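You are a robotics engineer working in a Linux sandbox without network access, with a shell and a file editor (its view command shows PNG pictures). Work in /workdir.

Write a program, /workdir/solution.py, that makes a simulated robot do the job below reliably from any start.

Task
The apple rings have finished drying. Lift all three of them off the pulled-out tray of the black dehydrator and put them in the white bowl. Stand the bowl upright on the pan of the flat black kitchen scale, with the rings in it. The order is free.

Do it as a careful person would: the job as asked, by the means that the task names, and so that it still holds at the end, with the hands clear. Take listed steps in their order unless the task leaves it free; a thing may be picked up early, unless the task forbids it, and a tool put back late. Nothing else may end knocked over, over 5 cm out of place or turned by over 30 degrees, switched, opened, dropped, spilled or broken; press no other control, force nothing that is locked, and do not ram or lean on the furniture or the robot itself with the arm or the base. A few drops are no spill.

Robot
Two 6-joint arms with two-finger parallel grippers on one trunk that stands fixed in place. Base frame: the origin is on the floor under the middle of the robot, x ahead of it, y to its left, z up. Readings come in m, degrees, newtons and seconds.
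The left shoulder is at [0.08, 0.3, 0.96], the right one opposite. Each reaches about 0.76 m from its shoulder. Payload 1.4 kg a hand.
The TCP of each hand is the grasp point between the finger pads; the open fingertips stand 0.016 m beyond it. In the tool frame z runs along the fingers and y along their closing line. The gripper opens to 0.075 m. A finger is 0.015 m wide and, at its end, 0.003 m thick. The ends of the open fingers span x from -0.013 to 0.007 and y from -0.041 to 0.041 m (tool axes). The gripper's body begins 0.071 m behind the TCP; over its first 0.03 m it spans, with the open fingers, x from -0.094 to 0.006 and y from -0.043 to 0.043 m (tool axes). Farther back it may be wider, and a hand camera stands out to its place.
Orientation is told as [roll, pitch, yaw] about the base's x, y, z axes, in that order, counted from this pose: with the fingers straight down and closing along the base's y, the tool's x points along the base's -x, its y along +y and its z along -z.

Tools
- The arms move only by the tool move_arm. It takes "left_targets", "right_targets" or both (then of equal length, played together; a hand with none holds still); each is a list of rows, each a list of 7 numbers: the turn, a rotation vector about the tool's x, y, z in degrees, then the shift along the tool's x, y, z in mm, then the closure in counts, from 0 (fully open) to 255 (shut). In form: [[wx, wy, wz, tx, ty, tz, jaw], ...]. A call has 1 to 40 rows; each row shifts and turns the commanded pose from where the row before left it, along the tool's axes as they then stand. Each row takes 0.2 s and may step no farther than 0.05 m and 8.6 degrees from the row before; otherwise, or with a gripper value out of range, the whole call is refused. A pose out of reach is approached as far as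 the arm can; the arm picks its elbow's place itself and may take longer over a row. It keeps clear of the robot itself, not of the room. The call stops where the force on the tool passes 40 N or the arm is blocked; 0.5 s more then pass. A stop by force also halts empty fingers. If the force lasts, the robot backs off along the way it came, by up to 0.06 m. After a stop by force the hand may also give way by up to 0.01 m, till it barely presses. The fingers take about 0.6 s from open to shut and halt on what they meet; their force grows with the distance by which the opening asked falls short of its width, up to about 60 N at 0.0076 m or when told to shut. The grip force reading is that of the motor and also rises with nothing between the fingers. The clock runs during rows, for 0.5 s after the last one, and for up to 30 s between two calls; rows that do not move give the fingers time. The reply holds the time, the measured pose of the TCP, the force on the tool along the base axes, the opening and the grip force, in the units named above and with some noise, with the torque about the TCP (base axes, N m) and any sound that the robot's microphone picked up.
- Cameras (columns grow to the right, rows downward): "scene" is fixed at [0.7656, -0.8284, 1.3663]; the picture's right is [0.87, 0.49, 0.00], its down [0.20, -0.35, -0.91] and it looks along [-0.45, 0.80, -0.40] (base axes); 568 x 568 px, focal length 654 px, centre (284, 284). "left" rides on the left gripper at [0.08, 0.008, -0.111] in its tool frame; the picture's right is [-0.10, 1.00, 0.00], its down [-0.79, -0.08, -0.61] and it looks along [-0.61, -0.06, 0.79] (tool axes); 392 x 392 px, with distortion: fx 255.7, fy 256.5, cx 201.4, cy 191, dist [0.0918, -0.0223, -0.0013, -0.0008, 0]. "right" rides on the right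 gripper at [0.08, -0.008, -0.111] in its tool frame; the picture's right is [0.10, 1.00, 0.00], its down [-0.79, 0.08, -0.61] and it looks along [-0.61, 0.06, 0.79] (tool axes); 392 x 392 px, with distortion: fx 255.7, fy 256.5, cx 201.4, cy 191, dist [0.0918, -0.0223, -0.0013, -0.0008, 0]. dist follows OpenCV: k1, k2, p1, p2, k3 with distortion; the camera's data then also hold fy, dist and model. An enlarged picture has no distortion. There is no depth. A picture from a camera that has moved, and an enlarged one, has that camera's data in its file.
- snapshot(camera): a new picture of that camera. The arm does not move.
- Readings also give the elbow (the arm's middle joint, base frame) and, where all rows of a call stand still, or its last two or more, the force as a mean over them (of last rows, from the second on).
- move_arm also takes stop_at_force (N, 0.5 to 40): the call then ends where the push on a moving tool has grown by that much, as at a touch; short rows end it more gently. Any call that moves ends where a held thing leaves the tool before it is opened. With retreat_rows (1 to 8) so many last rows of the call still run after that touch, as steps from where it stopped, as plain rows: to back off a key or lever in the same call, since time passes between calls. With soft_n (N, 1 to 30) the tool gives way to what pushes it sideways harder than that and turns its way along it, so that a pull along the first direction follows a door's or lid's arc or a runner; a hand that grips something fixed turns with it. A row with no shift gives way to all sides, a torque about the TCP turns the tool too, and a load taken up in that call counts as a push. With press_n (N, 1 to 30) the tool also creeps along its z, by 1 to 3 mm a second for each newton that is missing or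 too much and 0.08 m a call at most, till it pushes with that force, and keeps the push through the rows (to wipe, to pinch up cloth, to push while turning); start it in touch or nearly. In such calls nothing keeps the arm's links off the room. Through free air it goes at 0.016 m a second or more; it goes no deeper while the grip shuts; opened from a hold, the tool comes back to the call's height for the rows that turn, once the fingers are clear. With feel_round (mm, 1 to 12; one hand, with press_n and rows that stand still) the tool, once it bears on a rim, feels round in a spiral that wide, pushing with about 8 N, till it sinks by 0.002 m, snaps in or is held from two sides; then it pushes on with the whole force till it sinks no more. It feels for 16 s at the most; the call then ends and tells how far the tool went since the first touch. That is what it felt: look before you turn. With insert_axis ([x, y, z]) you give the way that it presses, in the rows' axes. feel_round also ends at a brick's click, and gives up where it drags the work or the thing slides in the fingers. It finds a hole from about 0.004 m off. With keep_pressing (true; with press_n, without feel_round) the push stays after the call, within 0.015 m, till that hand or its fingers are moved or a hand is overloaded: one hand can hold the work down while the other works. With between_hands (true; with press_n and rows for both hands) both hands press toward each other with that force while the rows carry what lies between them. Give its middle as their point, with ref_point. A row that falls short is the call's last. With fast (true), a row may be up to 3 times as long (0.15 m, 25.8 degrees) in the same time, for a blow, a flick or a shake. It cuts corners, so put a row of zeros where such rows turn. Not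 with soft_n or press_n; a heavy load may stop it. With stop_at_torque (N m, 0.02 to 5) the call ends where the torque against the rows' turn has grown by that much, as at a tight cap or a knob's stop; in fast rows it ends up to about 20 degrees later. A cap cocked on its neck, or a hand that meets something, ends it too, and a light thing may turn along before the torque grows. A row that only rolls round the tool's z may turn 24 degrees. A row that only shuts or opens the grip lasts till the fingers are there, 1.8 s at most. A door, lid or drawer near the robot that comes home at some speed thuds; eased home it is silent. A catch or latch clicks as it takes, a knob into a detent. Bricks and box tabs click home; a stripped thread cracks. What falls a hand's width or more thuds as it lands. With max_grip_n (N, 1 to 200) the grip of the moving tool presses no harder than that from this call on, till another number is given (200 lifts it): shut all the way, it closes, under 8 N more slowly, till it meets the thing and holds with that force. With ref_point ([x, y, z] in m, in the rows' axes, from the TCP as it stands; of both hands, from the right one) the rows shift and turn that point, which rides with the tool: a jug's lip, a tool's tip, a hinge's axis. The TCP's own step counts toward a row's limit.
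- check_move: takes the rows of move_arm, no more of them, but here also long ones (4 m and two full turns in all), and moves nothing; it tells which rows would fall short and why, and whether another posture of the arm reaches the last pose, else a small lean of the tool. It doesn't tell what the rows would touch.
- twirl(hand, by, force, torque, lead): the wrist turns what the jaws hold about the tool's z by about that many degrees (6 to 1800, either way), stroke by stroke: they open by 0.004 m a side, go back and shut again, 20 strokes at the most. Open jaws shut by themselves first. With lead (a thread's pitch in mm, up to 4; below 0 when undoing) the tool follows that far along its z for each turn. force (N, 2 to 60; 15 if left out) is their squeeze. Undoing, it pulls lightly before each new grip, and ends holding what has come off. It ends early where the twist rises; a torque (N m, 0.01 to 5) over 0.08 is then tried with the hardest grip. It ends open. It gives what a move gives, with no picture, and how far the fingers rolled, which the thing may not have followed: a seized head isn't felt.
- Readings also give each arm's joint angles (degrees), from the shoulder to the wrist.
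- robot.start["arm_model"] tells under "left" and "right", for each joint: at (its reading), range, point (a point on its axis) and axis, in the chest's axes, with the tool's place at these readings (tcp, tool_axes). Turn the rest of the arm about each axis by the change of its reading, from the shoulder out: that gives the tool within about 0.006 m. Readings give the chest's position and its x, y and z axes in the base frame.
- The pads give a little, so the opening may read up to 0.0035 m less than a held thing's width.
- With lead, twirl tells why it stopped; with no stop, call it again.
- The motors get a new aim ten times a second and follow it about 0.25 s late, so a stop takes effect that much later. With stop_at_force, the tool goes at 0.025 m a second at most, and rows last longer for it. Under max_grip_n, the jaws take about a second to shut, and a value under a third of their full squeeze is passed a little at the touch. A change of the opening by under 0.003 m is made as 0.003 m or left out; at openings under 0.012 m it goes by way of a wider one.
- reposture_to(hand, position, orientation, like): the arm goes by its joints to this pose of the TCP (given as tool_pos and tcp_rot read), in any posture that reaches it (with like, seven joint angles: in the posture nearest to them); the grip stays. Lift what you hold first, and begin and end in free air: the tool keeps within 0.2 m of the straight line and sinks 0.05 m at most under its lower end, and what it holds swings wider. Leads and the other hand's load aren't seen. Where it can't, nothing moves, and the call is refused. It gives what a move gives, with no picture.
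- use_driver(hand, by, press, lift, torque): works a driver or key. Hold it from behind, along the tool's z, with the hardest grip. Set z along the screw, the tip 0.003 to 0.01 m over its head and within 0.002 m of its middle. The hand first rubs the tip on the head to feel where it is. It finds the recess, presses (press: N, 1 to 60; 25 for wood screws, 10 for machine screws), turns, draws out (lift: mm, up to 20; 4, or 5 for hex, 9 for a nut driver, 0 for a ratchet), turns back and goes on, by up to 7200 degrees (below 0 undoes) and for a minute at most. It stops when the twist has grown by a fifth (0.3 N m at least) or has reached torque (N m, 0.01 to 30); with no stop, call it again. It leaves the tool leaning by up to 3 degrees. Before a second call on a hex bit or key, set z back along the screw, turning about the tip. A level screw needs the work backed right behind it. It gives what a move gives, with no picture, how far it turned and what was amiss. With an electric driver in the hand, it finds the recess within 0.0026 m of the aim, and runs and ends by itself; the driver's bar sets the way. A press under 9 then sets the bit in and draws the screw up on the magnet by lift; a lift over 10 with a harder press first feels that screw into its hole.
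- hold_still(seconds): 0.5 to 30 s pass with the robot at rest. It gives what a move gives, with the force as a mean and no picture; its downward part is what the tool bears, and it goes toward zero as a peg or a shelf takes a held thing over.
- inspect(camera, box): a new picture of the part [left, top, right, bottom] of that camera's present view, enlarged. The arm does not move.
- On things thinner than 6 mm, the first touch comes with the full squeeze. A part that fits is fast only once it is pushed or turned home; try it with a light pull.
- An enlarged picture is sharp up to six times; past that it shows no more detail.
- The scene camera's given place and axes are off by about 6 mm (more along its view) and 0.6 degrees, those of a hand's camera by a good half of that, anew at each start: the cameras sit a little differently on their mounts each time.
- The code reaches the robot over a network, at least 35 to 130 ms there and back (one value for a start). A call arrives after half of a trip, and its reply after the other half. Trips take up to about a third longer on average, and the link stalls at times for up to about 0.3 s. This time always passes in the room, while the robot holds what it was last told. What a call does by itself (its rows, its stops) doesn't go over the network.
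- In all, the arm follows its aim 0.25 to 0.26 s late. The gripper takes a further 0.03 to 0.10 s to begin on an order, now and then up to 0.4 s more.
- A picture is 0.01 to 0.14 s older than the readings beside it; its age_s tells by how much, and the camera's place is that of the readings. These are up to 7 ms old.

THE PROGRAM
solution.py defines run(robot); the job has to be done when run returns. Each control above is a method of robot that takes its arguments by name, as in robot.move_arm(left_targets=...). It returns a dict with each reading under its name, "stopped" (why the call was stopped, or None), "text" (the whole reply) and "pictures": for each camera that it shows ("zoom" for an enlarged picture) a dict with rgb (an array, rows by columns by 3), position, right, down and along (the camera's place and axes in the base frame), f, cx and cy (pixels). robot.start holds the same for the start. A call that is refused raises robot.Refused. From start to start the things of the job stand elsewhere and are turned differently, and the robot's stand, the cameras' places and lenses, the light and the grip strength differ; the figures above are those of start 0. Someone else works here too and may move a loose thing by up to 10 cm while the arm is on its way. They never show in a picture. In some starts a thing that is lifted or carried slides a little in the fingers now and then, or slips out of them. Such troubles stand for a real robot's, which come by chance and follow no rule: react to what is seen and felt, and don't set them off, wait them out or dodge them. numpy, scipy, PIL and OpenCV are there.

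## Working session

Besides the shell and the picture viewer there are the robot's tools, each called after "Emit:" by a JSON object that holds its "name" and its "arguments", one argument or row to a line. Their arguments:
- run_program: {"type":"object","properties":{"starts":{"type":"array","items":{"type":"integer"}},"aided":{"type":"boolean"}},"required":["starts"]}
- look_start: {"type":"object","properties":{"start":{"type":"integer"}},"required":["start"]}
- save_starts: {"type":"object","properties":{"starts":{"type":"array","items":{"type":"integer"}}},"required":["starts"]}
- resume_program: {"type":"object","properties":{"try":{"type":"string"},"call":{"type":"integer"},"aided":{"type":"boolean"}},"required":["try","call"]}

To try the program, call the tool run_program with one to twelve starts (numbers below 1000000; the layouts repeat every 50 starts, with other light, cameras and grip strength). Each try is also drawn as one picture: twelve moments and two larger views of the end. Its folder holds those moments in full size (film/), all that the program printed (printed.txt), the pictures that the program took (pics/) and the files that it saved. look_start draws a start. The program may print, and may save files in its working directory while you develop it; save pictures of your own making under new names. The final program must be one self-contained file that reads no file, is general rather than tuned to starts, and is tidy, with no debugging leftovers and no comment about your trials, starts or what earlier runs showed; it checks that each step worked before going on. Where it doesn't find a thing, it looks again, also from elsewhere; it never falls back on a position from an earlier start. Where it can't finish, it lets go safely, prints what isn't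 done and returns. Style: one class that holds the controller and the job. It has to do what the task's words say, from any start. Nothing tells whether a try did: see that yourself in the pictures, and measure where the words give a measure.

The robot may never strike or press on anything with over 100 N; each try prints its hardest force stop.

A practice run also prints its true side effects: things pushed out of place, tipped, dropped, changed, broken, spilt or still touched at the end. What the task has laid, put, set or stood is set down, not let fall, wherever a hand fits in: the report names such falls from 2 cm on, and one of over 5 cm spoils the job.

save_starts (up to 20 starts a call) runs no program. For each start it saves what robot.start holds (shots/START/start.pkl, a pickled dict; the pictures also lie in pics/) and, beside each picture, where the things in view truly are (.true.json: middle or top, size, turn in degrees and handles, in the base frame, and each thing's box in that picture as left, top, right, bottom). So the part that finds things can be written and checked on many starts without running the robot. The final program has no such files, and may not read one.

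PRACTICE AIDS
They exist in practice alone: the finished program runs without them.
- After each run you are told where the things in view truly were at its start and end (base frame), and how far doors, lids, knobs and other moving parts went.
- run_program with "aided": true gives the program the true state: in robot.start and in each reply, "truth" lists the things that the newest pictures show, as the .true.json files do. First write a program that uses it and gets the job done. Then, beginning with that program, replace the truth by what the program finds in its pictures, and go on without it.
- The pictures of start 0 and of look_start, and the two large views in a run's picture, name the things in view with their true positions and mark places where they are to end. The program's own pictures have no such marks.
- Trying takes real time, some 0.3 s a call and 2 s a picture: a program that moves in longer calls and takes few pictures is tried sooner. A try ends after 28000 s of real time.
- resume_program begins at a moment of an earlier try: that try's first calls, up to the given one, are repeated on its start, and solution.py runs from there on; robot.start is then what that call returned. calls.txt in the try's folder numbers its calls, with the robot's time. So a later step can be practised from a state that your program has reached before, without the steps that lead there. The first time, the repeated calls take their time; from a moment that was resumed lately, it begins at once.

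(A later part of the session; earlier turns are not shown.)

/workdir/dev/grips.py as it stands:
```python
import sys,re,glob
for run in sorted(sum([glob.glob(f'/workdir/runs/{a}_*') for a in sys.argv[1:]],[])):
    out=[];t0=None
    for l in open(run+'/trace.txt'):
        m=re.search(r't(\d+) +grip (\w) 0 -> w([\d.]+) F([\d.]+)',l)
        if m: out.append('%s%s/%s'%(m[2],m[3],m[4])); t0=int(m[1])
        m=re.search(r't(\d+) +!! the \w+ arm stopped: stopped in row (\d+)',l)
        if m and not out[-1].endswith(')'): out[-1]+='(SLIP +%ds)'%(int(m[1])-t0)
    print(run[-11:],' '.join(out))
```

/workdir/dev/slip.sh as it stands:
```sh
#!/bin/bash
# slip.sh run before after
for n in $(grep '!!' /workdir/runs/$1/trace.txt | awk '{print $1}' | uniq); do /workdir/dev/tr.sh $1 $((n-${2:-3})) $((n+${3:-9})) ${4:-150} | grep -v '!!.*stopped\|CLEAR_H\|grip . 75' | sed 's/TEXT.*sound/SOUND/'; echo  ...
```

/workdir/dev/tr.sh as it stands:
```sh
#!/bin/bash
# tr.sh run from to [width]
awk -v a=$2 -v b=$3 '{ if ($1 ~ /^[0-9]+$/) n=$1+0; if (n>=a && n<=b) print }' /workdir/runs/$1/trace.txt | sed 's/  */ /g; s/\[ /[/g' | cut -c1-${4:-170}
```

View /workdir/runs/021_start214/film.png

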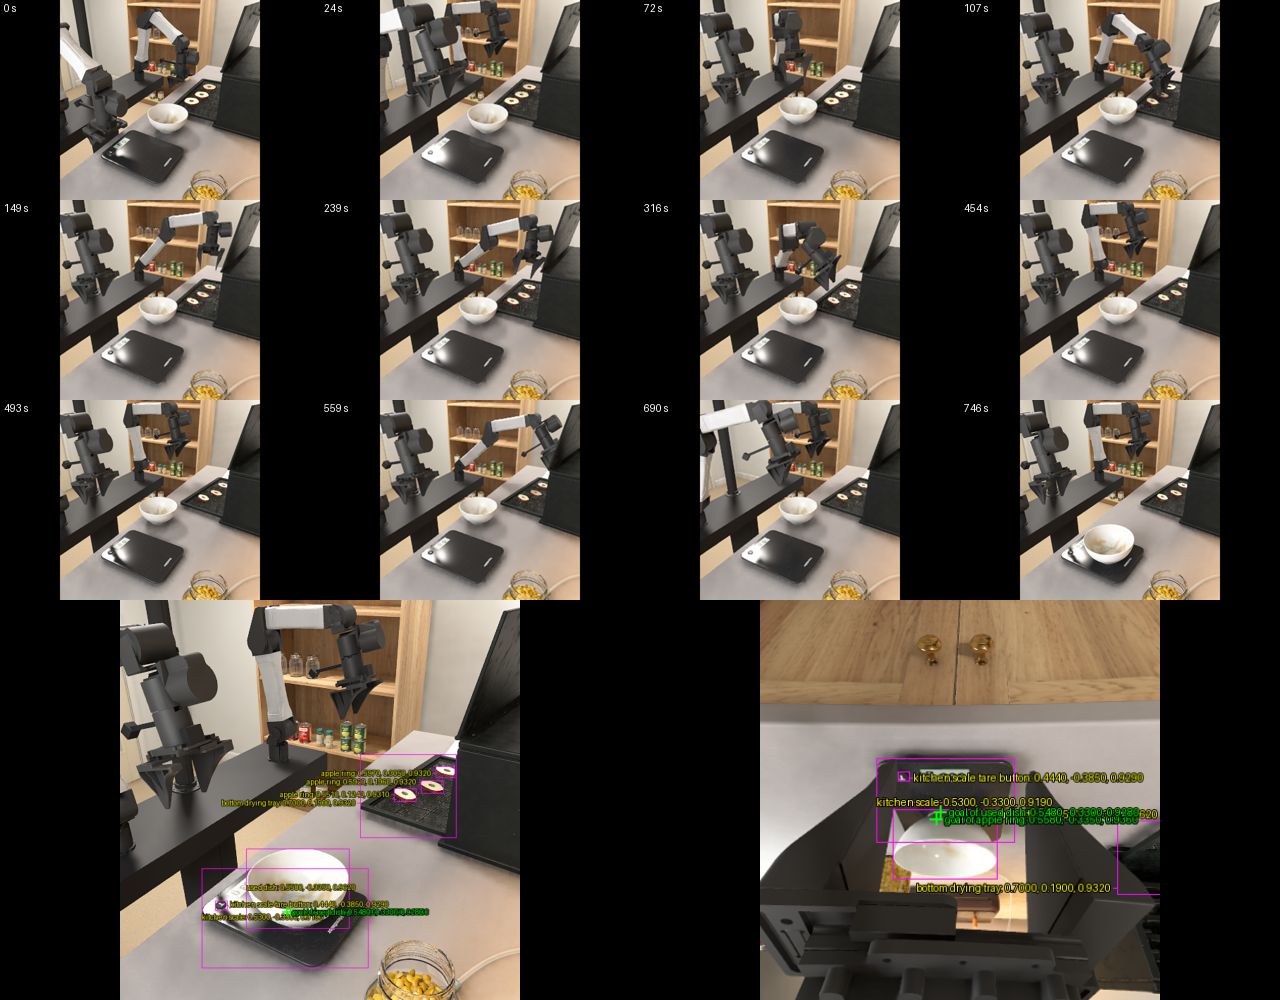

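Emit:
{"name": "run_program", "arguments": {
  "starts": [214,206,207,217,119,103,222,223,226,228,230,231],
  "aided": true
}}

```text
start 214: the program ran to its end; ended at 443 s after 249 calls; force stops 0; side effects: none; picture: runs/022_start214/film.png
truly, at the start (base frame, m): apple ring middle [0.54, 0.145, 0.931], turned -90.0 degrees; apple ring middle [0.54, 0.25, 0.931], turned -90.0 degrees; apple ring middle [0.525, 0.06, 0.931], turned -90.0 degrees; used dish middle [0.52, -0.153, 0.944], turned -88.0 degrees; kitchen scale pan top [0.548, -0.33, 0.928], turned -90.0 degrees; kitchen scale tare button middle [0.444, -0.385, 0.929], slid to -0.0 (shut 0.0, open 0.002); kitchen scale middle [0.53, -0.33, 0.919], turned -90.0 degrees; top left unit drawer middle [0.608, 0.38, 0.781], slid to 0.0 (shut 0.0, open 0.475); bottom drying tray middle [0.657, 0.15, 0.931], turned -180.0 degrees; second left unit drawer middle [0.608, 0.38, 0.637], slid to -0.0 (shut 0.0, open 0.475); cutting board middle [0.68, 0.525, 0.917], turned -87.0 degrees; left middle cupboard door middle [0.409, -0.095, 0.511], turned to 0.0 degrees (shut 0.0, open 108.0)
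truly, at the end (base frame, m): apple ring middle [0.557, -0.342, 0.945], turned -127.0 degrees; used dish top [0.556, -0.337, 0.936], turned -117.0 degrees; apple ring middle [0.563, -0.345, 0.951], turned -128.0 degrees; used dish middle [0.556, -0.337, 0.962], turned -117.0 degrees; kitchen scale pan top [0.548, -0.33, 0.928], turned -90.0 degrees; kitchen scale tare button middle [0.444, -0.385, 0.929], slid to -0.0 (shut 0.0, open 0.002); kitchen scale middle [0.53, -0.33, 0.919], turned -90.0 degrees; bottom drying tray middle [0.657, 0.15, 0.931], turned -180.0 degrees; top left unit drawer middle [0.608, 0.38, 0.781], slid to 0.0 (shut 0.0, open 0.475)
truly, parts that move: kitchen scale tare button slides from 0 (shut) to 2 (open) mm: -0 at the start, -0 to -0 on the way, -0 at the end; top left unit drawer slides from 0 (shut) to 475 (open) mm: 0 at the start, 0 to 0 on the way, 0 at the end; second left unit drawer slides from 0 (shut) to 475 (open) mm: -0 at the start, -0 to -0 on the way, -0 at the end; left middle cupboard door turns from 0 (shut) to 108 (open) degrees: 0 at the start, 0 to 0 on the way, 0 at the end; dehydrator door turns from 0 (shut) to 192 (open) degrees: 192 at the start, 192 to 192 on the way, 192 at the end
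Trying again, as the left arm stopped: stopped in row 7 (left hand): the held thing left the tool; the commanded pose is now the measured one.
Not sure: no ring lies about, but only 2 were seen to go into the bowl.
calls 249 pics 75 t 443.3 cal [True, True]

start 206: the program ran to its end; ended at 716 s after 330 calls; force stops 0; side effects: none; picture: runs/022_start206/film.png
truly, at the start (base frame, m): apple ring middle [0.54, 0.195, 0.931], turned -90.0 degrees; used dish top [0.506, -0.098, 0.918], turned -86.0 degrees; apple ring middle [0.54, 0.3, 0.931], turned -90.0 degrees; apple ring middle [0.525, 0.11, 0.931], turned -90.0 degrees; used dish middle [0.506, -0.098, 0.944], turned -86.0 degrees; kitchen scale pan top [0.548, -0.28, 0.928], turned -90.0 degrees; kitchen scale tare button middle [0.444, -0.335, 0.929], slid to -0.0 (shut 0.0, open 0.002); kitchen scale middle [0.53, -0.28, 0.919], turned -90.0 degrees; top left unit drawer middle [0.608, 0.43, 0.781], slid to 0.0 (shut 0.0, open 0.475); bottom drying tray middle [0.657, 0.2, 0.931], turned -180.0 degrees; second left unit drawer middle [0.608, 0.43, 0.637], slid to -0.0 (shut 0.0, open 0.475); right middle cupboard door middle [0.409, -0.495, 0.511], turned to 0.0 degrees (shut 0.0, open 108.0)
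truly, at the end (base frame, m): apple ring middle [0.55, -0.29, 0.951], turned 32.0 degrees; used dish top [0.56, -0.281, 0.936], turned -107.0 degrees; apple ring middle [0.556, -0.286, 0.945], turned -152.0 degrees; apple ring middle [0.561, -0.283, 0.939], turned -145.0 degrees; used dish middle [0.56, -0.281, 0.962], turned -107.0 degrees; kitchen scale pan top [0.548, -0.28, 0.928], turned -90.0 degrees; kitchen scale tare button middle [0.444, -0.335, 0.929], slid to -0.0 (shut 0.0, open 0.002); kitchen scale middle [0.53, -0.28, 0.919], turned -90.0 degrees; bottom drying tray middle [0.657, 0.2, 0.931], turned -180.0 degrees; top left unit drawer middle [0.608, 0.43, 0.781], slid to 0.0 (shut 0.0, open 0.475)
truly, parts that move: kitchen scale tare button slides from 0 (shut) to 2 (open) mm: -0 at the start, -0 to -0 on the way, -0 at the end; top left unit drawer slides from 0 (shut) to 475 (open) mm: 0 at the start, 0 to 0 on the way, 0 at the end; second left unit drawer slides from 0 (shut) to 475 (open) mm: -0 at the start, -0 to -0 on the way, -0 at the end; right middle cupboard door turns from 0 (shut) to 108 (open) degrees: 0 at the start, 0 to 0 on the way, 0 at the end; dehydrator door turns from 0 (shut) to 192 (open) degrees: 192 at the start, 192 to 192 on the way, 192 at the end; dehydrator timer dial turns from 0 (shut) to 270 (open) degrees: 0 at the start, 0 to 0 on the way, 0 at the end
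Trying again, as the left arm stopped: stopped in row 7 (left hand): the held thing left the tool; the commanded pose is now the measured one.
Trying again, as the left arm stopped: stopped in row 7 (left hand): the held thing left the tool; the commanded pose is now the measured one.
Trying again, as the bowl does not sit well in the fingers.
Trying again, as the scale is not to be seen beneath the bowl.
Not sure: no ring lies about, but only 2 were seen to go into the bowl.
calls 330 pics 116 t 716.4 cal [True, True]

start 207: the program ran to its end; ended at 227 s after 154 calls; force stops 0; side effects: none; picture: runs/022_start207/film.png
truly, at the start (base frame, m): apple ring middle [0.54, 0.145, 0.931], turned -90.0 degrees; used dish top [0.479, -0.144, 0.918], turned -173.0 degrees; apple ring middle [0.54, 0.25, 0.931], turned -90.0 degrees; apple ring middle [0.525, 0.06, 0.931], turned -90.0 degrees; used dish middle [0.479, -0.144, 0.944], turned -173.0 degrees; kitchen scale pan top [0.548, -0.33, 0.928], turned -90.0 degrees; kitchen scale tare button middle [0.444, -0.385, 0.929], slid to -0.0 (shut 0.0, open 0.002); kitchen scale middle [0.53, -0.33, 0.919], turned -90.0 degrees; top left unit drawer middle [0.608, 0.38, 0.781], slid to 0.0 (shut 0.0, open 0.475); bottom drying tray middle [0.657, 0.15, 0.931], turned -180.0 degrees; second left unit drawer middle [0.608, 0.38, 0.637], slid to -0.0 (shut 0.0, open 0.475); left middle cupboard door middle [0.409, -0.095, 0.511], turned to 0.0 degrees (shut 0.0, open 108.0); cutting board middle [0.68, 0.525, 0.917], turned -87.0 degrees
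truly, at the end (base frame, m): apple ring middle [0.561, -0.333, 0.945], turned -145.0 degrees; apple ring middle [0.56, -0.339, 0.951], turned -146.0 degrees; apple ring middle [0.561, -0.328, 0.939], turned -144.0 degrees; used dish middle [0.56, -0.327, 0.962], turned 152.0 degrees; kitchen scale tare button middle [0.444, -0.385, 0.929], slid to -0.0 (shut 0.0, open 0.002); kitchen scale middle [0.53, -0.33, 0.919], turned -90.0 degrees; bottom drying tray middle [0.657, 0.15, 0.931], turned -180.0 degrees
truly, parts that move: kitchen scale tare button slides from 0 (shut) to 2 (open) mm: -0 at the start, -0 to -0 on the way, -0 at the end; top left unit drawer slides from 0 (shut) to 475 (open) mm: 0 at the start, 0 to 0 on the way, 0 at the end; second left unit drawer slides from 0 (shut) to 475 (open) mm: -0 at the start, -0 to -0 on the way, -0 at the end; left middle cupboard door turns from 0 (shut) to 108 (open) degrees: 0 at the start, 0 to 0 on the way, 0 at the end; dehydrator door turns from 0 (shut) to 192 (open) degrees: 192 at the start, 192 to 192 on the way, 192 at the end
calls 154 pics 42 t 223.1 cal [True, True]

start 217: the program ran to its end; ended at 207 s after 147 calls; force stops 0; side effects: none; picture: runs/022_start217/film.png
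truly, at the start (base frame, m): apple ring middle [0.59, 0.245, 0.931], turned -90.0 degrees; apple ring middle [0.59, 0.35, 0.931], turned -90.0 degrees; apple ring middle [0.575, 0.16, 0.931], turned -90.0 degrees; used dish middle [0.487, -0.039, 0.944], turned 94.0 degrees; kitchen scale pan top [0.598, -0.23, 0.928], turned -90.0 degrees; kitchen scale tare button middle [0.494, -0.285, 0.929], slid to -0.0 (shut 0.0, open 0.002); kitchen scale middle [0.58, -0.23, 0.919], turned -90.0 degrees; bottom drying tray middle [0.707, 0.25, 0.931], turned -180.0 degrees; top left unit drawer middle [0.658, 0.48, 0.781], slid to 0.0 (shut 0.0, open 0.475); right middle cupboard door middle [0.459, -0.445, 0.511], turned to 0.0 degrees (shut 0.0, open 108.0)
truly, at the end (base frame, m): apple ring middle [0.613, -0.225, 0.951], turned -136.0 degrees; used dish top [0.612, -0.226, 0.936], turned 64.0 degrees; apple ring middle [0.611, -0.227, 0.945], turned -137.0 degrees; apple ring middle [0.612, -0.228, 0.939], turned -142.0 degrees; used dish middle [0.612, -0.226, 0.962], turned 64.0 degrees; kitchen scale pan top [0.598, -0.23, 0.928], turned -90.0 degrees; kitchen scale tare button middle [0.494, -0.285, 0.929], slid to -0.0 (shut 0.0, open 0.002); kitchen scale middle [0.58, -0.23, 0.919], turned -90.0 degrees; bottom drying tray middle [0.707, 0.25, 0.931], turned -180.0 degrees
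truly, parts that move: kitchen scale tare button slides from 0 (shut) to 2 (open) mm: -0 at the start, -0 to -0 on the way, -0 at the end; top left unit drawer slides from 0 (shut) to 475 (open) mm: 0 at the start, 0 to 0 on the way, 0 at the end; right middle cupboard door turns from 0 (shut) to 108 (open) degrees: 0 at the start, 0 to 0 on the way, 0 at the end; dehydrator door turns from 0 (shut) to 192 (open) degrees: 192 at the start, 192 to 192 on the way, 192 at the end; left middle cupboard door turns from 0 (shut) to 108 (open) degrees: 0 at the start, 0 to 0 on the way, 0 at the end; second left unit drawer slides from 0 (shut) to 475 (open) mm: -0 at the start, -0 to -0 on the way, -0 at the end
Trying again, as the left arm stopped: stopped in row 4 (left hand): the held thing left the tool; the commanded pose is now the measured one.
calls 147 pics 38 t 206.5 cal [True, True]

start 119: the program ran to its end; ended at 272 s after 181 calls; force stops 0; side effects: none; picture: runs/022_start119/film.png
truly, at the start (base frame, m): apple ring middle [0.59, 0.145, 0.931], turned -90.0 degrees; apple ring middle [0.59, 0.25, 0.931], turned -90.0 degrees; apple ring middle [0.575, 0.06, 0.931], turned -90.0 degrees; used dish middle [0.591, -0.143, 0.944], turned -95.0 degrees; kitchen scale pan top [0.598, -0.33, 0.928], turned -90.0 degrees; kitchen scale tare button middle [0.494, -0.385, 0.929], slid to -0.0 (shut 0.0, open 0.002); kitchen scale middle [0.58, -0.33, 0.919], turned -90.0 degrees; top left unit drawer middle [0.658, 0.38, 0.781], slid to 0.0 (shut 0.0, open 0.475); bottom drying tray middle [0.707, 0.15, 0.931], turned -180.0 degrees; second left unit drawer middle [0.658, 0.38, 0.637], slid to -0.0 (shut 0.0, open 0.475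)
truly, at the end (base frame, m): apple ring middle [0.612, -0.329, 0.945], turned -141.0 degrees; apple ring middle [0.612, -0.338, 0.951], turned -142.0 degrees; used dish middle [0.612, -0.326, 0.962], turned -131.0 degrees; kitchen scale pan top [0.598, -0.33, 0.928], turned -90.0 degrees; kitchen scale tare button middle [0.494, -0.385, 0.929], slid to -0.0 (shut 0.0, open 0.002); kitchen scale middle [0.58, -0.33, 0.919], turned -90.0 degrees
truly, parts that move: kitchen scale tare button slides from 0 (shut) to 2 (open) mm: -0 at the start, -0 to -0 on the way, -0 at the end; top left unit drawer slides from 0 (shut) to 475 (open) mm: 0 at the start, 0 to 0 on the way, 0 at the end; second left unit drawer slides from 0 (shut) to 475 (open) mm: -0 at the start, -0 to -0 on the way, -0 at the end; dehydrator door turns from 0 (shut) to 192 (open) degrees: 192 at the start, 192 to 192 on the way, 192 at the end; left middle cupboard door turns from 0 (shut) to 108 (open) degrees: 0 at the start, 0 to 0 on the way, 0 at the end
Trying again, as the bowl does not sit well in the fingers.
calls 181 pics 47 t 267.1 cal [True, True]

start 103: the program ran to its end; ended at 189 s after 127 calls; force stops 0; side effects: none; picture: runs/022_start103/film.png
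truly, at the start (base frame, m): apple ring middle [0.54, 0.195, 0.931], turned -90.0 degrees; apple ring middle [0.54, 0.3, 0.931], turned -90.0 degrees; apple ring middle [0.525, 0.11, 0.931], turned -90.0 degrees; used dish middle [0.481, -0.1, 0.944], turned 7.0 degrees; kitchen scale pan top [0.548, -0.28, 0.928], turned -90.0 degrees; kitchen scale tare button middle [0.444, -0.335, 0.929], slid to -0.0 (shut 0.0, open 0.002); kitchen scale middle [0.53, -0.28, 0.919], turned -90.0 degrees; top left unit drawer middle [0.608, 0.43, 0.781], slid to 0.0 (shut 0.0, open 0.475); bottom drying tray middle [0.657, 0.2, 0.931], turned -180.0 degrees; second left unit drawer middle [0.608, 0.43, 0.637], slid to -0.0 (shut 0.0, open 0.475); right middle cupboard door middle [0.409, -0.495, 0.511], turned to 0.0 degrees (shut 0.0, open 108.0)
truly, at the end (base frame, m): apple ring middle [0.551, -0.288, 0.945], turned -146.0 degrees; used dish top [0.55, -0.283, 0.936], turned -19.0 degrees; apple ring middle [0.552, -0.291, 0.951], turned -145.0 degrees; apple ring middle [0.551, -0.284, 0.939], turned -144.0 degrees; used dish middle [0.55, -0.283, 0.962], turned -19.0 degrees; kitchen scale pan top [0.548, -0.28, 0.928], turned -90.0 degrees; kitchen scale tare button middle [0.444, -0.335, 0.929], slid to -0.0 (shut 0.0, open 0.002); kitchen scale middle [0.53, -0.28, 0.919], turned -90.0 degrees; bottom drying tray middle [0.657, 0.2, 0.931], turned -180.0 degrees; dehydrator door middle [0.697, 0.2, 1.243], turned to 192.0 degrees (shut 0.0, open 192.0)
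truly, parts that move: kitchen scale tare button slides from 0 (shut) to 2 (open) mm: -0 at the start, -0 to -0 on the way, -0 at the end; top left unit drawer slides from 0 (shut) to 475 (open) mm: 0 at the start, 0 to 0 on the way, 0 at the end; second left unit drawer slides from 0 (shut) to 475 (open) mm: -0 at the start, -0 to -0 on the way, -0 at the end; right middle cupboard door turns from 0 (shut) to 108 (open) degrees: 0 at the start, 0 to 0 on the way, 0 at the end; dehydrator door turns from 0 (shut) to 192 (open) degrees: 192 at the start, 192 to 192 on the way, 192 at the end; left middle cupboard door turns from 0 (shut) to 108 (open) degrees: 0 at the start, 0 to 0 on the way, 0 at the end
calls 127 pics 34 t 185.1 cal [True, True]

start 222: the program ran to its end; ended at 216 s after 147 calls; force stops 0; side effects: none; picture: runs/022_start222/film.png
truly, at the start (base frame, m): apple ring middle [0.54, 0.145, 0.931], turned -90.0 degrees; apple ring middle [0.54, 0.25, 0.931], turned -90.0 degrees; apple ring middle [0.525, 0.06, 0.931], turned -90.0 degrees; used dish middle [0.571, -0.145, 0.944], turned -3.0 degrees; kitchen scale pan top [0.548, -0.33, 0.928], turned -90.0 degrees; kitchen scale tare button middle [0.444, -0.385, 0.929], slid to -0.0 (shut 0.0, open 0.002); kitchen scale middle [0.53, -0.33, 0.919], turned -90.0 degrees; top left unit drawer middle [0.608, 0.38, 0.781], slid to 0.0 (shut 0.0, open 0.475); bottom drying tray middle [0.657, 0.15, 0.931], turned -180.0 degrees; second left unit drawer middle [0.608, 0.38, 0.637], slid to -0.0 (shut 0.0, open 0.475); cutting board middle [0.68, 0.525, 0.917], turned -87.0 degrees; left middle cupboard door middle [0.409, -0.095, 0.511], turned to 0.0 degrees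 (shut 0.0, open 108.0)
truly, at the end (base frame, m): apple ring middle [0.556, -0.33, 0.939], turned -152.0 degrees; apple ring middle [0.551, -0.335, 0.951], turned -149.0 degrees; apple ring middle [0.552, -0.333, 0.945], turned -149.0 degrees; used dish middle [0.555, -0.329, 0.962], turned -35.0 degrees; kitchen scale tare button middle [0.444, -0.385, 0.929], slid to -0.0 (shut 0.0, open 0.002); kitchen scale middle [0.53, -0.33, 0.919], turned -90.0 degrees; bottom drying tray middle [0.657, 0.15, 0.931], turned -180.0 degrees
truly, parts that move: kitchen scale tare button slides from 0 (shut) to 2 (open) mm: -0 at the start, -0 to -0 on the way, -0 at the end; top left unit drawer slides from 0 (shut) to 475 (open) mm: 0 at the start, 0 to 0 on the way, 0 at the end; second left unit drawer slides from 0 (shut) to 475 (open) mm: -0 at the start, -0 to -0 on the way, -0 at the end; left middle cupboard door turns from 0 (shut) to 108 (open) degrees: 0 at the start, 0 to 0 on the way, 0 at the end; dehydrator door turns from 0 (shut) to 192 (open) degrees: 192 at the start, 192 to 192 on the way, 192 at the end
calls 147 pics 41 t 211.7 cal [True, True]

start 223: the program ran to its end; ended at 235 s after 162 calls; force stops 0; side effects: none; picture: runs/022_start223/film.png
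truly, at the start (base frame, m): apple ring middle [0.49, 0.145, 0.931], turned -90.0 degrees; apple ring middle [0.49, 0.25, 0.931], turned -90.0 degrees; apple ring middle [0.475, 0.06, 0.931], turned -90.0 degrees; used dish middle [0.453, -0.151, 0.944], turned -89.0 degrees; kitchen scale pan top [0.498, -0.33, 0.928], turned -90.0 degrees; kitchen scale tare button middle [0.394, -0.385, 0.929], slid to -0.0 (shut 0.0, open 0.002); kitchen scale middle [0.48, -0.33, 0.919], turned -90.0 degrees; bottom drying tray middle [0.607, 0.15, 0.931], turned -180.0 degrees; top left unit drawer middle [0.558, 0.38, 0.781], slid to 0.0 (shut 0.0, open 0.475); cutting board middle [0.63, 0.525, 0.917], turned -87.0 degrees; dehydrator door middle [0.647, 0.15, 1.243], turned to 192.0 degrees (shut 0.0, open 192.0)
truly, at the end (base frame, m): apple ring middle [0.504, -0.329, 0.945], turned -150.0 degrees; used dish top [0.509, -0.327, 0.936], turned -122.0 degrees; apple ring middle [0.509, -0.337, 0.951], turned -156.0 degrees; apple ring middle [0.51, -0.329, 0.939], turned -158.0 degrees; used dish middle [0.509, -0.327, 0.962], turned -122.0 degrees; kitchen scale tare button middle [0.394, -0.385, 0.929], slid to -0.0 (shut 0.0, open 0.002); kitchen scale middle [0.48, -0.33, 0.919], turned -90.0 degrees; bottom drying tray middle [0.607, 0.15, 0.931], turned 180.0 degrees; dehydrator door middle [0.647, 0.15, 1.243], turned to 192.0 degrees (shut 0.0, open 192.0)
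truly, parts that move: kitchen scale tare button slides from 0 (shut) to 2 (open) mm: -0 at the start, -0 to -0 on the way, -0 at the end; top left unit drawer slides from 0 (shut) to 475 (open) mm: 0 at the start, 0 to 0 on the way, 0 at the end; dehydrator door turns from 0 (shut) to 192 (open) degrees: 192 at the start, 192 to 192 on the way, 192 at the end
Trying again, as the bowl does not sit well in the fingers.
calls 162 pics 42 t 230.3 cal [True, True]

start 226: the program ran to its end; ended at 178 s after 119 calls; force stops 0; side effects: none; picture: runs/022_start226/film.png
truly, at the start (base frame, m): apple ring middle [0.54, 0.195, 0.931], turned -90.0 degrees; apple ring middle [0.54, 0.3, 0.931], turned -90.0 degrees; apple ring middle [0.525, 0.11, 0.931], turned -90.0 degrees; used dish middle [0.467, -0.093, 0.944], turned 171.0 degrees; kitchen scale pan top [0.548, -0.28, 0.928], turned -90.0 degrees; kitchen scale tare button middle [0.444, -0.335, 0.929], slid to -0.0 (shut 0.0, open 0.002); kitchen scale middle [0.53, -0.28, 0.919], turned -90.0 degrees; top left unit drawer middle [0.608, 0.43, 0.781], slid to 0.0 (shut 0.0, open 0.475); bottom drying tray middle [0.657, 0.2, 0.931], turned -180.0 degrees; second left unit drawer middle [0.608, 0.43, 0.637], slid to -0.0 (shut 0.0, open 0.475); right middle cupboard door middle [0.409, -0.495, 0.511], turned to 0.0 degrees (shut 0.0, open 108.0)
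truly, at the end (base frame, m): apple ring middle [0.552, -0.283, 0.945], turned -143.0 degrees; used dish top [0.554, -0.281, 0.936], turned 140.0 degrees; apple ring middle [0.556, -0.294, 0.951], turned -148.0 degrees; apple ring middle [0.555, -0.282, 0.939], turned -144.0 degrees; used dish middle [0.554, -0.281, 0.962], turned 140.0 degrees; kitchen scale tare button middle [0.444, -0.335, 0.929], slid to -0.0 (shut 0.0, open 0.002); kitchen scale middle [0.53, -0.28, 0.919], turned -90.0 degrees; bottom drying tray middle [0.657, 0.2, 0.931], turned -180.0 degrees
truly, parts that move: kitchen scale tare button slides from 0 (shut) to 2 (open) mm: -0 at the start, -0 to -0 on the way, -0 at the end; top left unit drawer slides from 0 (shut) to 475 (open) mm: 0 at the start, 0 to 0 on the way, 0 at the end; second left unit drawer slides from 0 (shut) to 475 (open) mm: -0 at the start, -0 to -0 on the way, -0 at the end; right middle cupboard door turns from 0 (shut) to 108 (open) degrees: 0 at the start, 0 to 0 on the way, 0 at the end; dehydrator door turns from 0 (shut) to 192 (open) degrees: 192 at the start, 192 to 192 on the way, 192 at the end; left middle cupboard door turns from 0 (shut) to 108 (open) degrees: 0 at the start, 0 to 0 on the way, 0 at the end
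calls 119 pics 33 t 174.0 cal [True, True]

start 228: the program ran to its end; ended at 436 s after 237 calls; force stops 0; side effects: apple ring was dropped, not set down; apple ring was let fall 5 cm into its place; picture: runs/022_start228/film.png
truly, at the start (base frame, m): apple ring middle [0.54, 0.145, 0.931], turned -90.0 degrees; apple ring middle [0.54, 0.25, 0.931], turned -90.0 degrees; apple ring middle [0.525, 0.06, 0.931], turned -90.0 degrees; used dish middle [0.518, -0.134, 0.944], turned -180.0 degrees; kitchen scale pan top [0.548, -0.33, 0.928], turned -90.0 degrees; kitchen scale tare button middle [0.444, -0.385, 0.929], slid to -0.0 (shut 0.0, open 0.002); kitchen scale middle [0.53, -0.33, 0.919], turned -90.0 degrees; top left unit drawer middle [0.608, 0.38, 0.781], slid to 0.0 (shut 0.0, open 0.475); bottom drying tray middle [0.657, 0.15, 0.931], turned -180.0 degrees; second left unit drawer middle [0.608, 0.38, 0.637], slid to -0.0 (shut 0.0, open 0.475); cutting board middle [0.68, 0.525, 0.917], turned -87.0 degrees; left middle cupboard door middle [0.409, -0.095, 0.511], turned to 0.0 degrees (shut 0.0, open 108.0)
truly, at the end (base frame, m): apple ring middle [0.569, -0.321, 0.951], turned -160.0 degrees; used dish middle [0.562, -0.324, 0.962], turned 147.0 degrees; kitchen scale tare button middle [0.444, -0.385, 0.929], slid to -0.0 (shut 0.0, open 0.002); kitchen scale middle [0.53, -0.33, 0.919], turned -90.0 degrees; bottom drying tray middle [0.657, 0.15, 0.931], turned -180.0 degrees; top left unit drawer middle [0.608, 0.38, 0.781], slid to 0.0 (shut 0.0, open 0.475)
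truly, parts that move: kitchen scale tare button slides from 0 (shut) to 2 (open) mm: -0 at the start, -0 to -0 on the way, -0 at the end; top left unit drawer slides from 0 (shut) to 475 (open) mm: 0 at the start, 0 to 0 on the way, 0 at the end; second left unit drawer slides from 0 (shut) to 475 (open) mm: -0 at the start, -0 to -0 on the way, -0 at the end; left middle cupboard door turns from 0 (shut) to 108 (open) degrees: 0 at the start, 0 to 0 on the way, 0 at the end; dehydrator door turns from 0 (shut) to 192 (open) degrees: 192 at the start, 192 to 192 on the way, 192 at the end
Trying again, as the left arm stopped: stopped in row 3 (left hand): the held thing left the tool; the commanded pose is now the measured one.
Trying again, as the left arm stopped: stopped in row 8 (left hand): the held thing left the tool; the commanded pose is now the measured one.
Not sure: no ring lies about, but only 2 were seen to go into the bowl.
calls 237 pics 75 t 435.8 cal [True, True]

start 230: the program ran to its end; ended at 209 s after 137 calls; force stops 0; side effects: none; picture: runs/022_start230/film.png
truly, at the start (base frame, m): apple ring middle [0.54, 0.245, 0.931], turned -90.0 degrees; apple ring middle [0.54, 0.35, 0.931], turned -90.0 degrees; apple ring middle [0.525, 0.16, 0.931], turned -90.0 degrees; used dish middle [0.55, -0.049, 0.944], turned -3.0 degrees; kitchen scale pan top [0.548, -0.23, 0.928], turned -90.0 degrees; kitchen scale tare button middle [0.444, -0.285, 0.929], slid to -0.0 (shut 0.0, open 0.002); kitchen scale middle [0.53, -0.23, 0.919], turned -90.0 degrees; bottom drying tray middle [0.657, 0.25, 0.931], turned -180.0 degrees; top left unit drawer middle [0.608, 0.48, 0.781], slid to 0.0 (shut 0.0, open 0.475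); right middle cupboard door middle [0.409, -0.445, 0.511], turned to 0.0 degrees (shut 0.0, open 108.0); second left unit drawer middle [0.608, 0.48, 0.637], slid to -0.0 (shut 0.0, open 0.475)
truly, at the end (base frame, m): apple ring middle [0.553, -0.229, 0.945], turned -123.0 degrees; used dish top [0.55, -0.231, 0.936], turned -26.0 degrees; apple ring middle [0.554, -0.236, 0.951], turned -124.0 degrees; apple ring middle [0.552, -0.231, 0.939], turned -125.0 degrees; used dish middle [0.55, -0.231, 0.962], turned -26.0 degrees; kitchen scale tare button middle [0.444, -0.285, 0.929], slid to -0.0 (shut 0.0, open 0.002); kitchen scale middle [0.53, -0.23, 0.919], turned -90.0 degrees; bottom drying tray middle [0.657, 0.25, 0.931], turned -180.0 degrees; dehydrator door middle [0.697, 0.25, 1.243], turned to 192.0 degrees (shut 0.0, open 192.0)
truly, parts that move: kitchen scale tare button slides from 0 (shut) to 2 (open) mm: -0 at the start, -0 to -0 on the way, -0 at the end; top left unit drawer slides from 0 (shut) to 475 (open) mm: 0 at the start, 0 to 0 on the way, 0 at the end; right middle cupboard door turns from 0 (shut) to 108 (open) degrees: 0 at the start, 0 to 0 on the way, 0 at the end; second left unit drawer slides from 0 (shut) to 475 (open) mm: -0 at the start, -0 to -0 on the way, -0 at the end; dehydrator door turns from 0 (shut) to 192 (open) degrees: 192 at the start, 192 to 192 on the way, 192 at the end
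calls 137 pics 35 t 204.5 cal [True, True]

start 231: the program ran to its end; ended at 257 s after 168 calls; force stops 0; side effects: none; picture: runs/022_start231/film.png
truly, at the start (base frame, m): apple ring middle [0.54, 0.195, 0.931], turned -90.0 degrees; apple ring middle [0.54, 0.3, 0.931], turned -90.0 degrees; apple ring middle [0.525, 0.11, 0.931], turned -90.0 degrees; used dish middle [0.532, -0.102, 0.944], turned -3.0 degrees; kitchen scale pan top [0.548, -0.28, 0.928], turned -90.0 degrees; kitchen scale tare button middle [0.444, -0.335, 0.929], slid to -0.0 (shut 0.0, open 0.002); kitchen scale middle [0.53, -0.28, 0.919], turned -90.0 degrees; top left unit drawer middle [0.608, 0.43, 0.781], slid to 0.0 (shut 0.0, open 0.475); bottom drying tray middle [0.657, 0.2, 0.931], turned -180.0 degrees; second left unit drawer middle [0.608, 0.43, 0.637], slid to -0.0 (shut 0.0, open 0.475); right middle cupboard door middle [0.409, -0.495, 0.511], turned to 0.0 degrees (shut 0.0, open 108.0)
truly, at the end (base frame, m): apple ring middle [0.559, -0.291, 0.945], turned -147.0 degrees; apple ring middle [0.56, -0.293, 0.951], turned -147.0 degrees; apple ring middle [0.559, -0.287, 0.939], turned -142.0 degrees; used dish middle [0.558, -0.286, 0.962], turned -28.0 degrees; kitchen scale tare button middle [0.444, -0.335, 0.929], slid to -0.0 (shut 0.0, open 0.002); kitchen scale middle [0.53, -0.28, 0.919], turned -90.0 degrees; bottom drying tray middle [0.657, 0.2, 0.931], turned -180.0 degrees
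truly, parts that move: kitchen scale tare button slides from 0 (shut) to 2 (open) mm: -0 at the start, -0 to -0 on the way, -0 at the end; top left unit drawer slides from 0 (shut) to 475 (open) mm: 0 at the start, 0 to 0 on the way, 0 at the end; second left unit drawer slides from 0 (shut) to 475 (open) mm: -0 at the start, -0 to -0 on the way, -0 at the end; right middle cupboard door turns from 0 (shut) to 108 (open) degrees: 0 at the start, 0 to 0 on the way, 0 at the end; dehydrator door turns from 0 (shut) to 192 (open) degrees: 192 at the start, 192 to 192 on the way, 192 at the end; left middle cupboard door turns from 0 (shut) to 108 (open) degrees: 0 at the start, 0 to 0 on the way, 0 at the end
calls 168 pics 45 t 252.0 cal [True, True]
```

```bash
cd /workdir; python3 dev/grips.py 022; for r in 214 206 217 228; do echo "== $r"; dev/slip.sh 022_start$r 2 0 160 | grep -v "TEXT\|_PUT"; done; for r in 206 119 223; do echo "== $r"; grep -h "HELD\|sit well\|beneath" runs/022_start$r/trace.txt | uniq | sed 's/  */ /g' | cut -c1-130; done
```

```text
22_start103 l58.4/4.9 l58.4/4.7 l57.6/7.4 r12.0/51.2
22_start119 r10.5/49.9 r11.9/50.2 l58.5/4.9 l58.5/4.9 l58.5/4.7 r10.9/50.5
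22_start206 l57.7/8.6 l57.7/8.3(SLIP +7s) l58.3/5.9(SLIP +6s) l56.7/16.8 r10.5/57.2 r10.9/57.2 r10.2/57.0
22_start207 r11.4/60.6 l58.2/5.7 l58.2/5.8 l58.2/5.8 r11.4/59.6
22_start214 r10.6/57.1 l58.3/5.8 l58.7/5.0 l59.2/3.3(SLIP +11s) r10.0/57.3
22_start217 l58.5/5.7 l58.5/5.7(SLIP +5s) l58.4/5.9 l58.5/5.1 r11.6/53.9
22_start222 r10.6/58.7 l59.6/2.8 l58.4/5.5 l58.4/6.7 r10.0/59.3
22_start223 l59.6/3.3 l58.5/4.6 l57.3/8.0 r10.4/53.9 r11.8/53.9
22_start226 l59.5/3.1 l57.8/8.1 l58.5/6.0 r11.5/57.2
22_start228 r10.9/53.6 l58.4/6.0 l58.4/5.8(SLIP +5s) l58.4/5.4 l58.4/5.1(SLIP +7s) r10.1/53.5
22_start230 l58.4/5.7 l58.4/6.0 l58.4/5.7 r10.6/55.2
22_start231 l58.5/5.1 r9.9/54.4 l58.5/5.8 l58.1/4.9 r10.3/54.3
== 214
119 t162 go l [454.8 -93.9 1018.7] tilt34 n1 err [3.5 -0.5 0.5] 0.7deg trail [-0.6 -1.3 -0.8] w59.2
120 t162 FIND l bowl [455.8 -124.5 919.1] s0.86 tilt[1.2 -0.7] e[-3.2 -3.5 9.1];
121 t165 go l [457.3 -125. 964.5] tilt36 n1 err [2. 0.2 7.2] 0.6deg trail [0. 0. 0.] w45.7
---
== 206
52 t71 go l [535.1 78.6 982.8] tilt40 n1 err [0. 2.5 9.6] 1.2deg trail [1.3 -1.3 -0. ] w57.7
53 t72 go l [535.1 81.1 1022.8] tilt41 n1 err [0.6 -0.6 -0.4] 0.3deg trail [0.7 -0.7 0.4] w57.7
54 t75 go l [496.6 -71.4 1017.8] tilt38 n1 err [1.5 2.3 -2.6] 1.1deg trail [0. 0. 0.] w43.1
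---
73 t101 go l [534.9 301.1 976.8] tilt38 n3 err [-0.3 -0.4 -0.5] 0.2deg trail [2. -1.5 8. ] w58.3
74 t104 go l [534.6 78.6 982.8] tilt40 n1 err [1.5 71.3 15.1] 1.9deg trail [0. 0. 0.] w28.8
---
161 t291 HELD s0.48 foot [0.9 61.9 65.1] tilt [-2. -0.4] ([0.508, -0.097, 0.977], 2)
162 t294 go r [485. -285. 997.7] tilt10 n1 err [-0.8 4.2 -0. ] 0.8deg trail [8.7 6.2 12.2] w9.0
163 t294 !! the bowl does not sit well in the fingers
163 t294 !! the bowl does not sit well in the fingers
---
223 t440 go r [484.7 -284. 995.9] tilt12 n2 err [-0.6 1.9 1.6] 0.8deg trail [13.1 3. 13.2] w9.9
224 t440 HELD s0.59 foot [3.6 58.3 70.1] tilt [-0.7 -4.3] ([0.552, -0.276, 0.975], 5)
224 t440 FIND r scale ('true', [0.53, -0.28, 0.919], 0)
224 t440 !! the scale is not to be seen beneath the bowl
224 t440 !! the scale is not to be seen beneath the bowl
---
== 217
57 t76 go l [586.4 246.3 965.3] tilt38 n2 err [0.4 -0.3 0.2] 0.5deg trail [0.8 0.7 3.9] w58.5
58 t79 go l [586.8 148. 971.8] tilt40 n1 err [-0.7 3.3 6.9] 0.7deg trail [0. 0. 0.] w28.8
---
== 228
83 t114 go l [536.1 146.9 968.9] tilt38 n3 err [-0.4 -0.9 0.5] 0.3deg trail [2.3 -0.4 9.9] w58.4
84 t116 go l [535.7 72.1 975.6] tilt40 n1 err [1.4 0.3 12.1] 1.7deg trail [0. 0. 0.] w41.3
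---
129 t168 go l [535. 97.5 969.7] tilt38 n2 err [-0.7 1.1 -3.8] 0.9deg trail [0.9 -2.4 11.5] w58.4
130 t169 go l [534.3 98.6 1016.2] tilt37 n1 err [-0.1 -0.7 7. ] 1.1deg trail [1. -1.7 4.6] w58.4
131 t173 go l [466.6 -80.2 1011.2] tilt36 n1 err [1.6 -3.5 -0.8] 0.2deg trail [0. 0. 0.] w30.4
---
== 206
158 t288 HELD s0.55 foot [-0.7 59.9 67.5] tilt [-7.7 -4.1] ([0.507, -0.102, 0.949], 9)
161 t291 HELD s0.48 foot [ 0.9 61.9 65.1] tilt [-2. -0.4] ([0.508, -0.097, 0.977], 2)
163 t294 !! the bowl does not sit well in the fingers
163 t294 !! the bowl does not sit well in the fingers
217 t432 HELD s0.57 foot [-2.5 57.4 68.5] tilt [-5.6 -4.4] ([0.511, -0.105, 0.948], 6)
221 t436 HELD s0.57 foot [-2.4 57.6 68.4] tilt [0.5 0.2] ([0.512, -0.102, 0.971], 1)
224 t440 HELD s0.59 foot [ 3.6 58.3 70.1] tilt [-0.7 -4.3] ([0.552, -0.276, 0.975], 5)
224 t440 !! the scale is not to be seen beneath the bowl
224 t440 !! the scale is not to be seen beneath the bowl
278 t582 HELD s0.61 foot [-3.5 57.1 69.3] tilt [-5.1 -4.6] ([0.517, -0.104, 0.948], 7)
282 t586 HELD s0.59 foot [-3.7 57. 69.4] tilt [0. 0.2] ([0.52, -0.098, 0.973], 1)
286 t591 HELD s0.56 foot [-3.1 57.5 69.1] tilt [-0.6 -0.4] ([0.553, -0.282, 0.977], 1)
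286 t591 beneath [ 554.5 -284.3 930.9] s0.61
== 119
27 t44 HELD s0.50 foot [-0. 65.3 67. ] tilt [-12.7 -3.2] ([0.59, -0.146, 0.951], 13)
30 t47 !! the bowl does not sit well in the fingers
30 t47 !! the bowl does not sit well in the fingers
54 t89 HELD s0.59 foot [-2.6 54.1 70.6] tilt [-2.7 -3.1] ([0.596, -0.154, 0.946], 4)
57 t92 HELD s0.73 foot [-2.1 54.5 70.8] tilt [ 0.1 -0.4] ([0.597, -0.149, 0.957], 1)
59 t94 HELD s0.64 foot [-2.3 54.6 71. ] tilt [0.7 0.8] ([0.513, -0.121, 0.955], 1)
160 t236 HELD s0.65 foot [-4.2 53. 72.5] tilt [-2.1 -4.7] ([0.52, -0.124, 0.947], 5)
165 t240 HELD s0.61 foot [-4.8 52.9 72.7] tilt [-0.1 0.6] ([0.518, -0.118, 0.978], 0)
168 t245 HELD s0.68 foot [ 1.9 54.5 73.4] tilt [-1.3 -3.8] ([0.605, -0.33, 0.98], 5)
168 t245 beneath [ 605.1 -325.4 928.7] s0.70
== 223
115 t150 HELD s0.52 foot [-2.8 60.8 67.2] tilt [-10.3 -1.1] ([0.454, -0.156, 0.95], 12)
118 t153 HELD s0.49 foot [ 1.4 63.2 64.1] tilt [-0.5 -3. ] ([0.448, -0.152, 0.976], 2)
121 t157 !! the bowl does not sit well in the fingers
121 t157 !! the bowl does not sit well in the fingers
143 t202 HELD s0.71 foot [-5.3 53.9 71.2] tilt [-3. -2.9] ([0.459, -0.163, 0.946], 4)
147 t206 HELD s0.69 foot [-5. 54.3 71.4] tilt [ 0.5 -0.2] ([0.457, -0.158, 0.968], 1)
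150 t210 HELD s0.56 foot [-0.7 54.4 71.7] tilt [-0.6 -4.4] ([0.505, -0.327, 0.976], 1)
150 t210 beneath [ 504.1 -337.4 945.3] s0.70
```

```bash
cd /workdir; cat dev/mk.sh; wc -l dev/p_*.py; cat dev/p_head.py dev/p_init.py
```

```text
#!/bin/bash
cd /workdir/dev
cat p_head.py p_init.py p_move.py p_see.py p_job.py > final.py
if [ "$1" = final ]; then cp final.py ../solution.py; else cat final.py tail_dev.py > ../solution.py; fi
python3 -m py_compile ../solution.py && rm -rf ../__pycache__
   67 dev/p_head.py
   28 dev/p_init.py
   14 dev/p_init0.py
  497 dev/p_job.py
  149 dev/p_move.py
  354 dev/p_see.py
 1109 total
"""Puts the dried apple rings into the bowl and stands the bowl on the kitchen scale.

Things are found by fitting their outlines to the edges in a picture.  The arms'
readings are some degrees and millimetres off, so every grip and every set-down is
steered by that hand's own camera, which is first calibrated on the fingertips.
Lengths are in metres, angles in degrees, places in the base frame.
"""
from types import SimpleNamespace

import cv2
import numpy as np
from scipy.spatial.transform import Rotation

HANDS = ("left", "right")
UP = np.array([0.0, 0.0, 1.0])
FINGERS_DOWN = np.diag([-1.0, 1.0, -1.0])

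# The workplace: the stretch of counter to search, and a height that clears what stands on it.
COUNTER_Z = 0.91
HEIGHT_DOUBT = 0.03
WORK_ZONE = np.array([[0.28, -0.70], [0.85, 0.60]])
TRAVEL_Z = COUNTER_Z + 0.125

# The things.  A ring's place is the middle of its upper face, the bowl's the middle
# of its foot, the scale's the middle of its top.
RING_COUNT = 3
RING_RADIUS = 0.032
BOWL_RADIUS = 0.0748
BOWL_WALL = 0.004
BOWL_RIM_Z = 0.067
BOWL_SPHERE_Z = 0.072
BOWL_FOOT_RADIUS = 0.034
BOWL_WALL_SLOPE = 20.0
BOWL_PROFILE = ((0.036, 0.0), (0.058, 0.024), (0.071, 0.046), (0.077, 0.070))
SCALE_HALF = np.array([0.110, 0.085])
SCALE_CORNER_RADIUS = 0.022
SCALE_HEIGHT = 0.018
SCALE_DISPLAY = np.array([[-0.100, -0.030], [-0.0756, -0.030], [-0.0756, 0.030], [-0.100, 0.030]])
PAN_OFFSET = 0.018
PAN_HALF = 0.07
TRAY_HEIGHT = 0.031
RING_GRIP_N = 4
BOWL_GRIP_N = 60

# The gripper, in tool axes.  Finger points are measured from the finger's inner face.
# The footprint is what the tilted hand covers, seen from above with the fingertips at the origin.
FULL_OPENING = 0.075
SHUT = 255
FINGERTIP = np.array([0.004, 0.0, 0.016])
PINCH_DEPTH = 0.0042
FINGER_OUTLINE = np.array([[0.006, 0.0067, -0.008], [0.005, 0.0036, 0.0145], [0.0053, 0.0023, 0.016],
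                           [0.0053, 0.0, 0.016], [-0.0055, -0.001, 0.010], [-0.0142, -0.001, -0.001]])
FINGER_HULL = np.array([[0.007, 0.0, 0.016], [0.007, 0.004, 0.016], [-0.007, 0.0, 0.016], [-0.02, 0.0, 0.0],
                        [-0.09, 0.0, -0.05], [-0.09, 0.02, -0.06], [0.007, 0.0, -0.06], [0.007, 0.026, -0.058]])
BODY_HULL = np.array([[x, y, z] for x in (-0.094, 0.007) for y in (-0.065, 0.065) for z in (-0.1, -0.05)])
GRIPPER_FOOTPRINT = np.array([[0.0, 0.043, 0.0], [0.0, -0.043, 0.0], [-0.03, 0.055, 0.0], [-0.03, -0.055, 0.0],
                              [-0.06, 0.06, 0.0], [-0.06, -0.06, 0.0], [-0.14, 0.02, 0.0], [-0.14, -0.02, 0.0]])
CLEAR_SIGHT = np.array([-0.29, 0.0, 0.957])
HELD_BOWL_SPHERE = np.array([-0.006, 0.073, 0.005])

# The arms: a posture with the elbow up, the least bend that the elbow is to keep,
# and how far a hand at least turns inward to take a ring.
POSTURE = np.array([0.0, 30.0, 0.0, 80.0, 20.0, 90.0, 0.0])
ELBOW, LEAST_ELBOW_BEND = 3, 28.0
LEAST_SLANT = 20.0


class AppleRingJob:
    """The controller and the job.  A step that goes wrong raises RuntimeError and is tried afresh."""

    def __init__(self, robot):
        self.robot = robot
        self.reading = robot.start
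        self.models = self._models()
        self.arms = {hand: self._arm(hand) for hand in HANDS}
        self.bowl = self.scale = self.bowl_brought_to = self.scale_missed_at = None
        self.loose_rings, self.missed_grips = [], []
        self.rings_in_bowl = 0
        self.counter_searched = False

    def _arm(self, hand):
        """One arm's build, and what is known about its state."""
        start = self.robot.start
        model, picture = start["arm_model"][hand], start["pictures"][hand]
        chest, chest_axes = np.array(start["chest position"]), np.array(start["chest axes"])
        place, axes = self._read(hand)
        limits = np.array(model["range"], float)
        limits[ELBOW, 0] = LEAST_ELBOW_BEND
        camera = axes.T @ (picture["position"] - place)
        return SimpleNamespace(
            angles=np.array(model["at"]), limits=limits, points=chest + model["point"] @ chest_axes,
            directions=model["axis"] @ chest_axes, tcp=chest + model["tcp"] @ chest_axes,
            tool=(model["tool_axes"] @ chest_axes).T, aim=(place, axes), jaw=0, lean=np.eye(3), held=None,
            camera_axes=axes.T @ self._camera_axes(picture), camera_given=camera, camera_place=camera, calibrated=False)
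```

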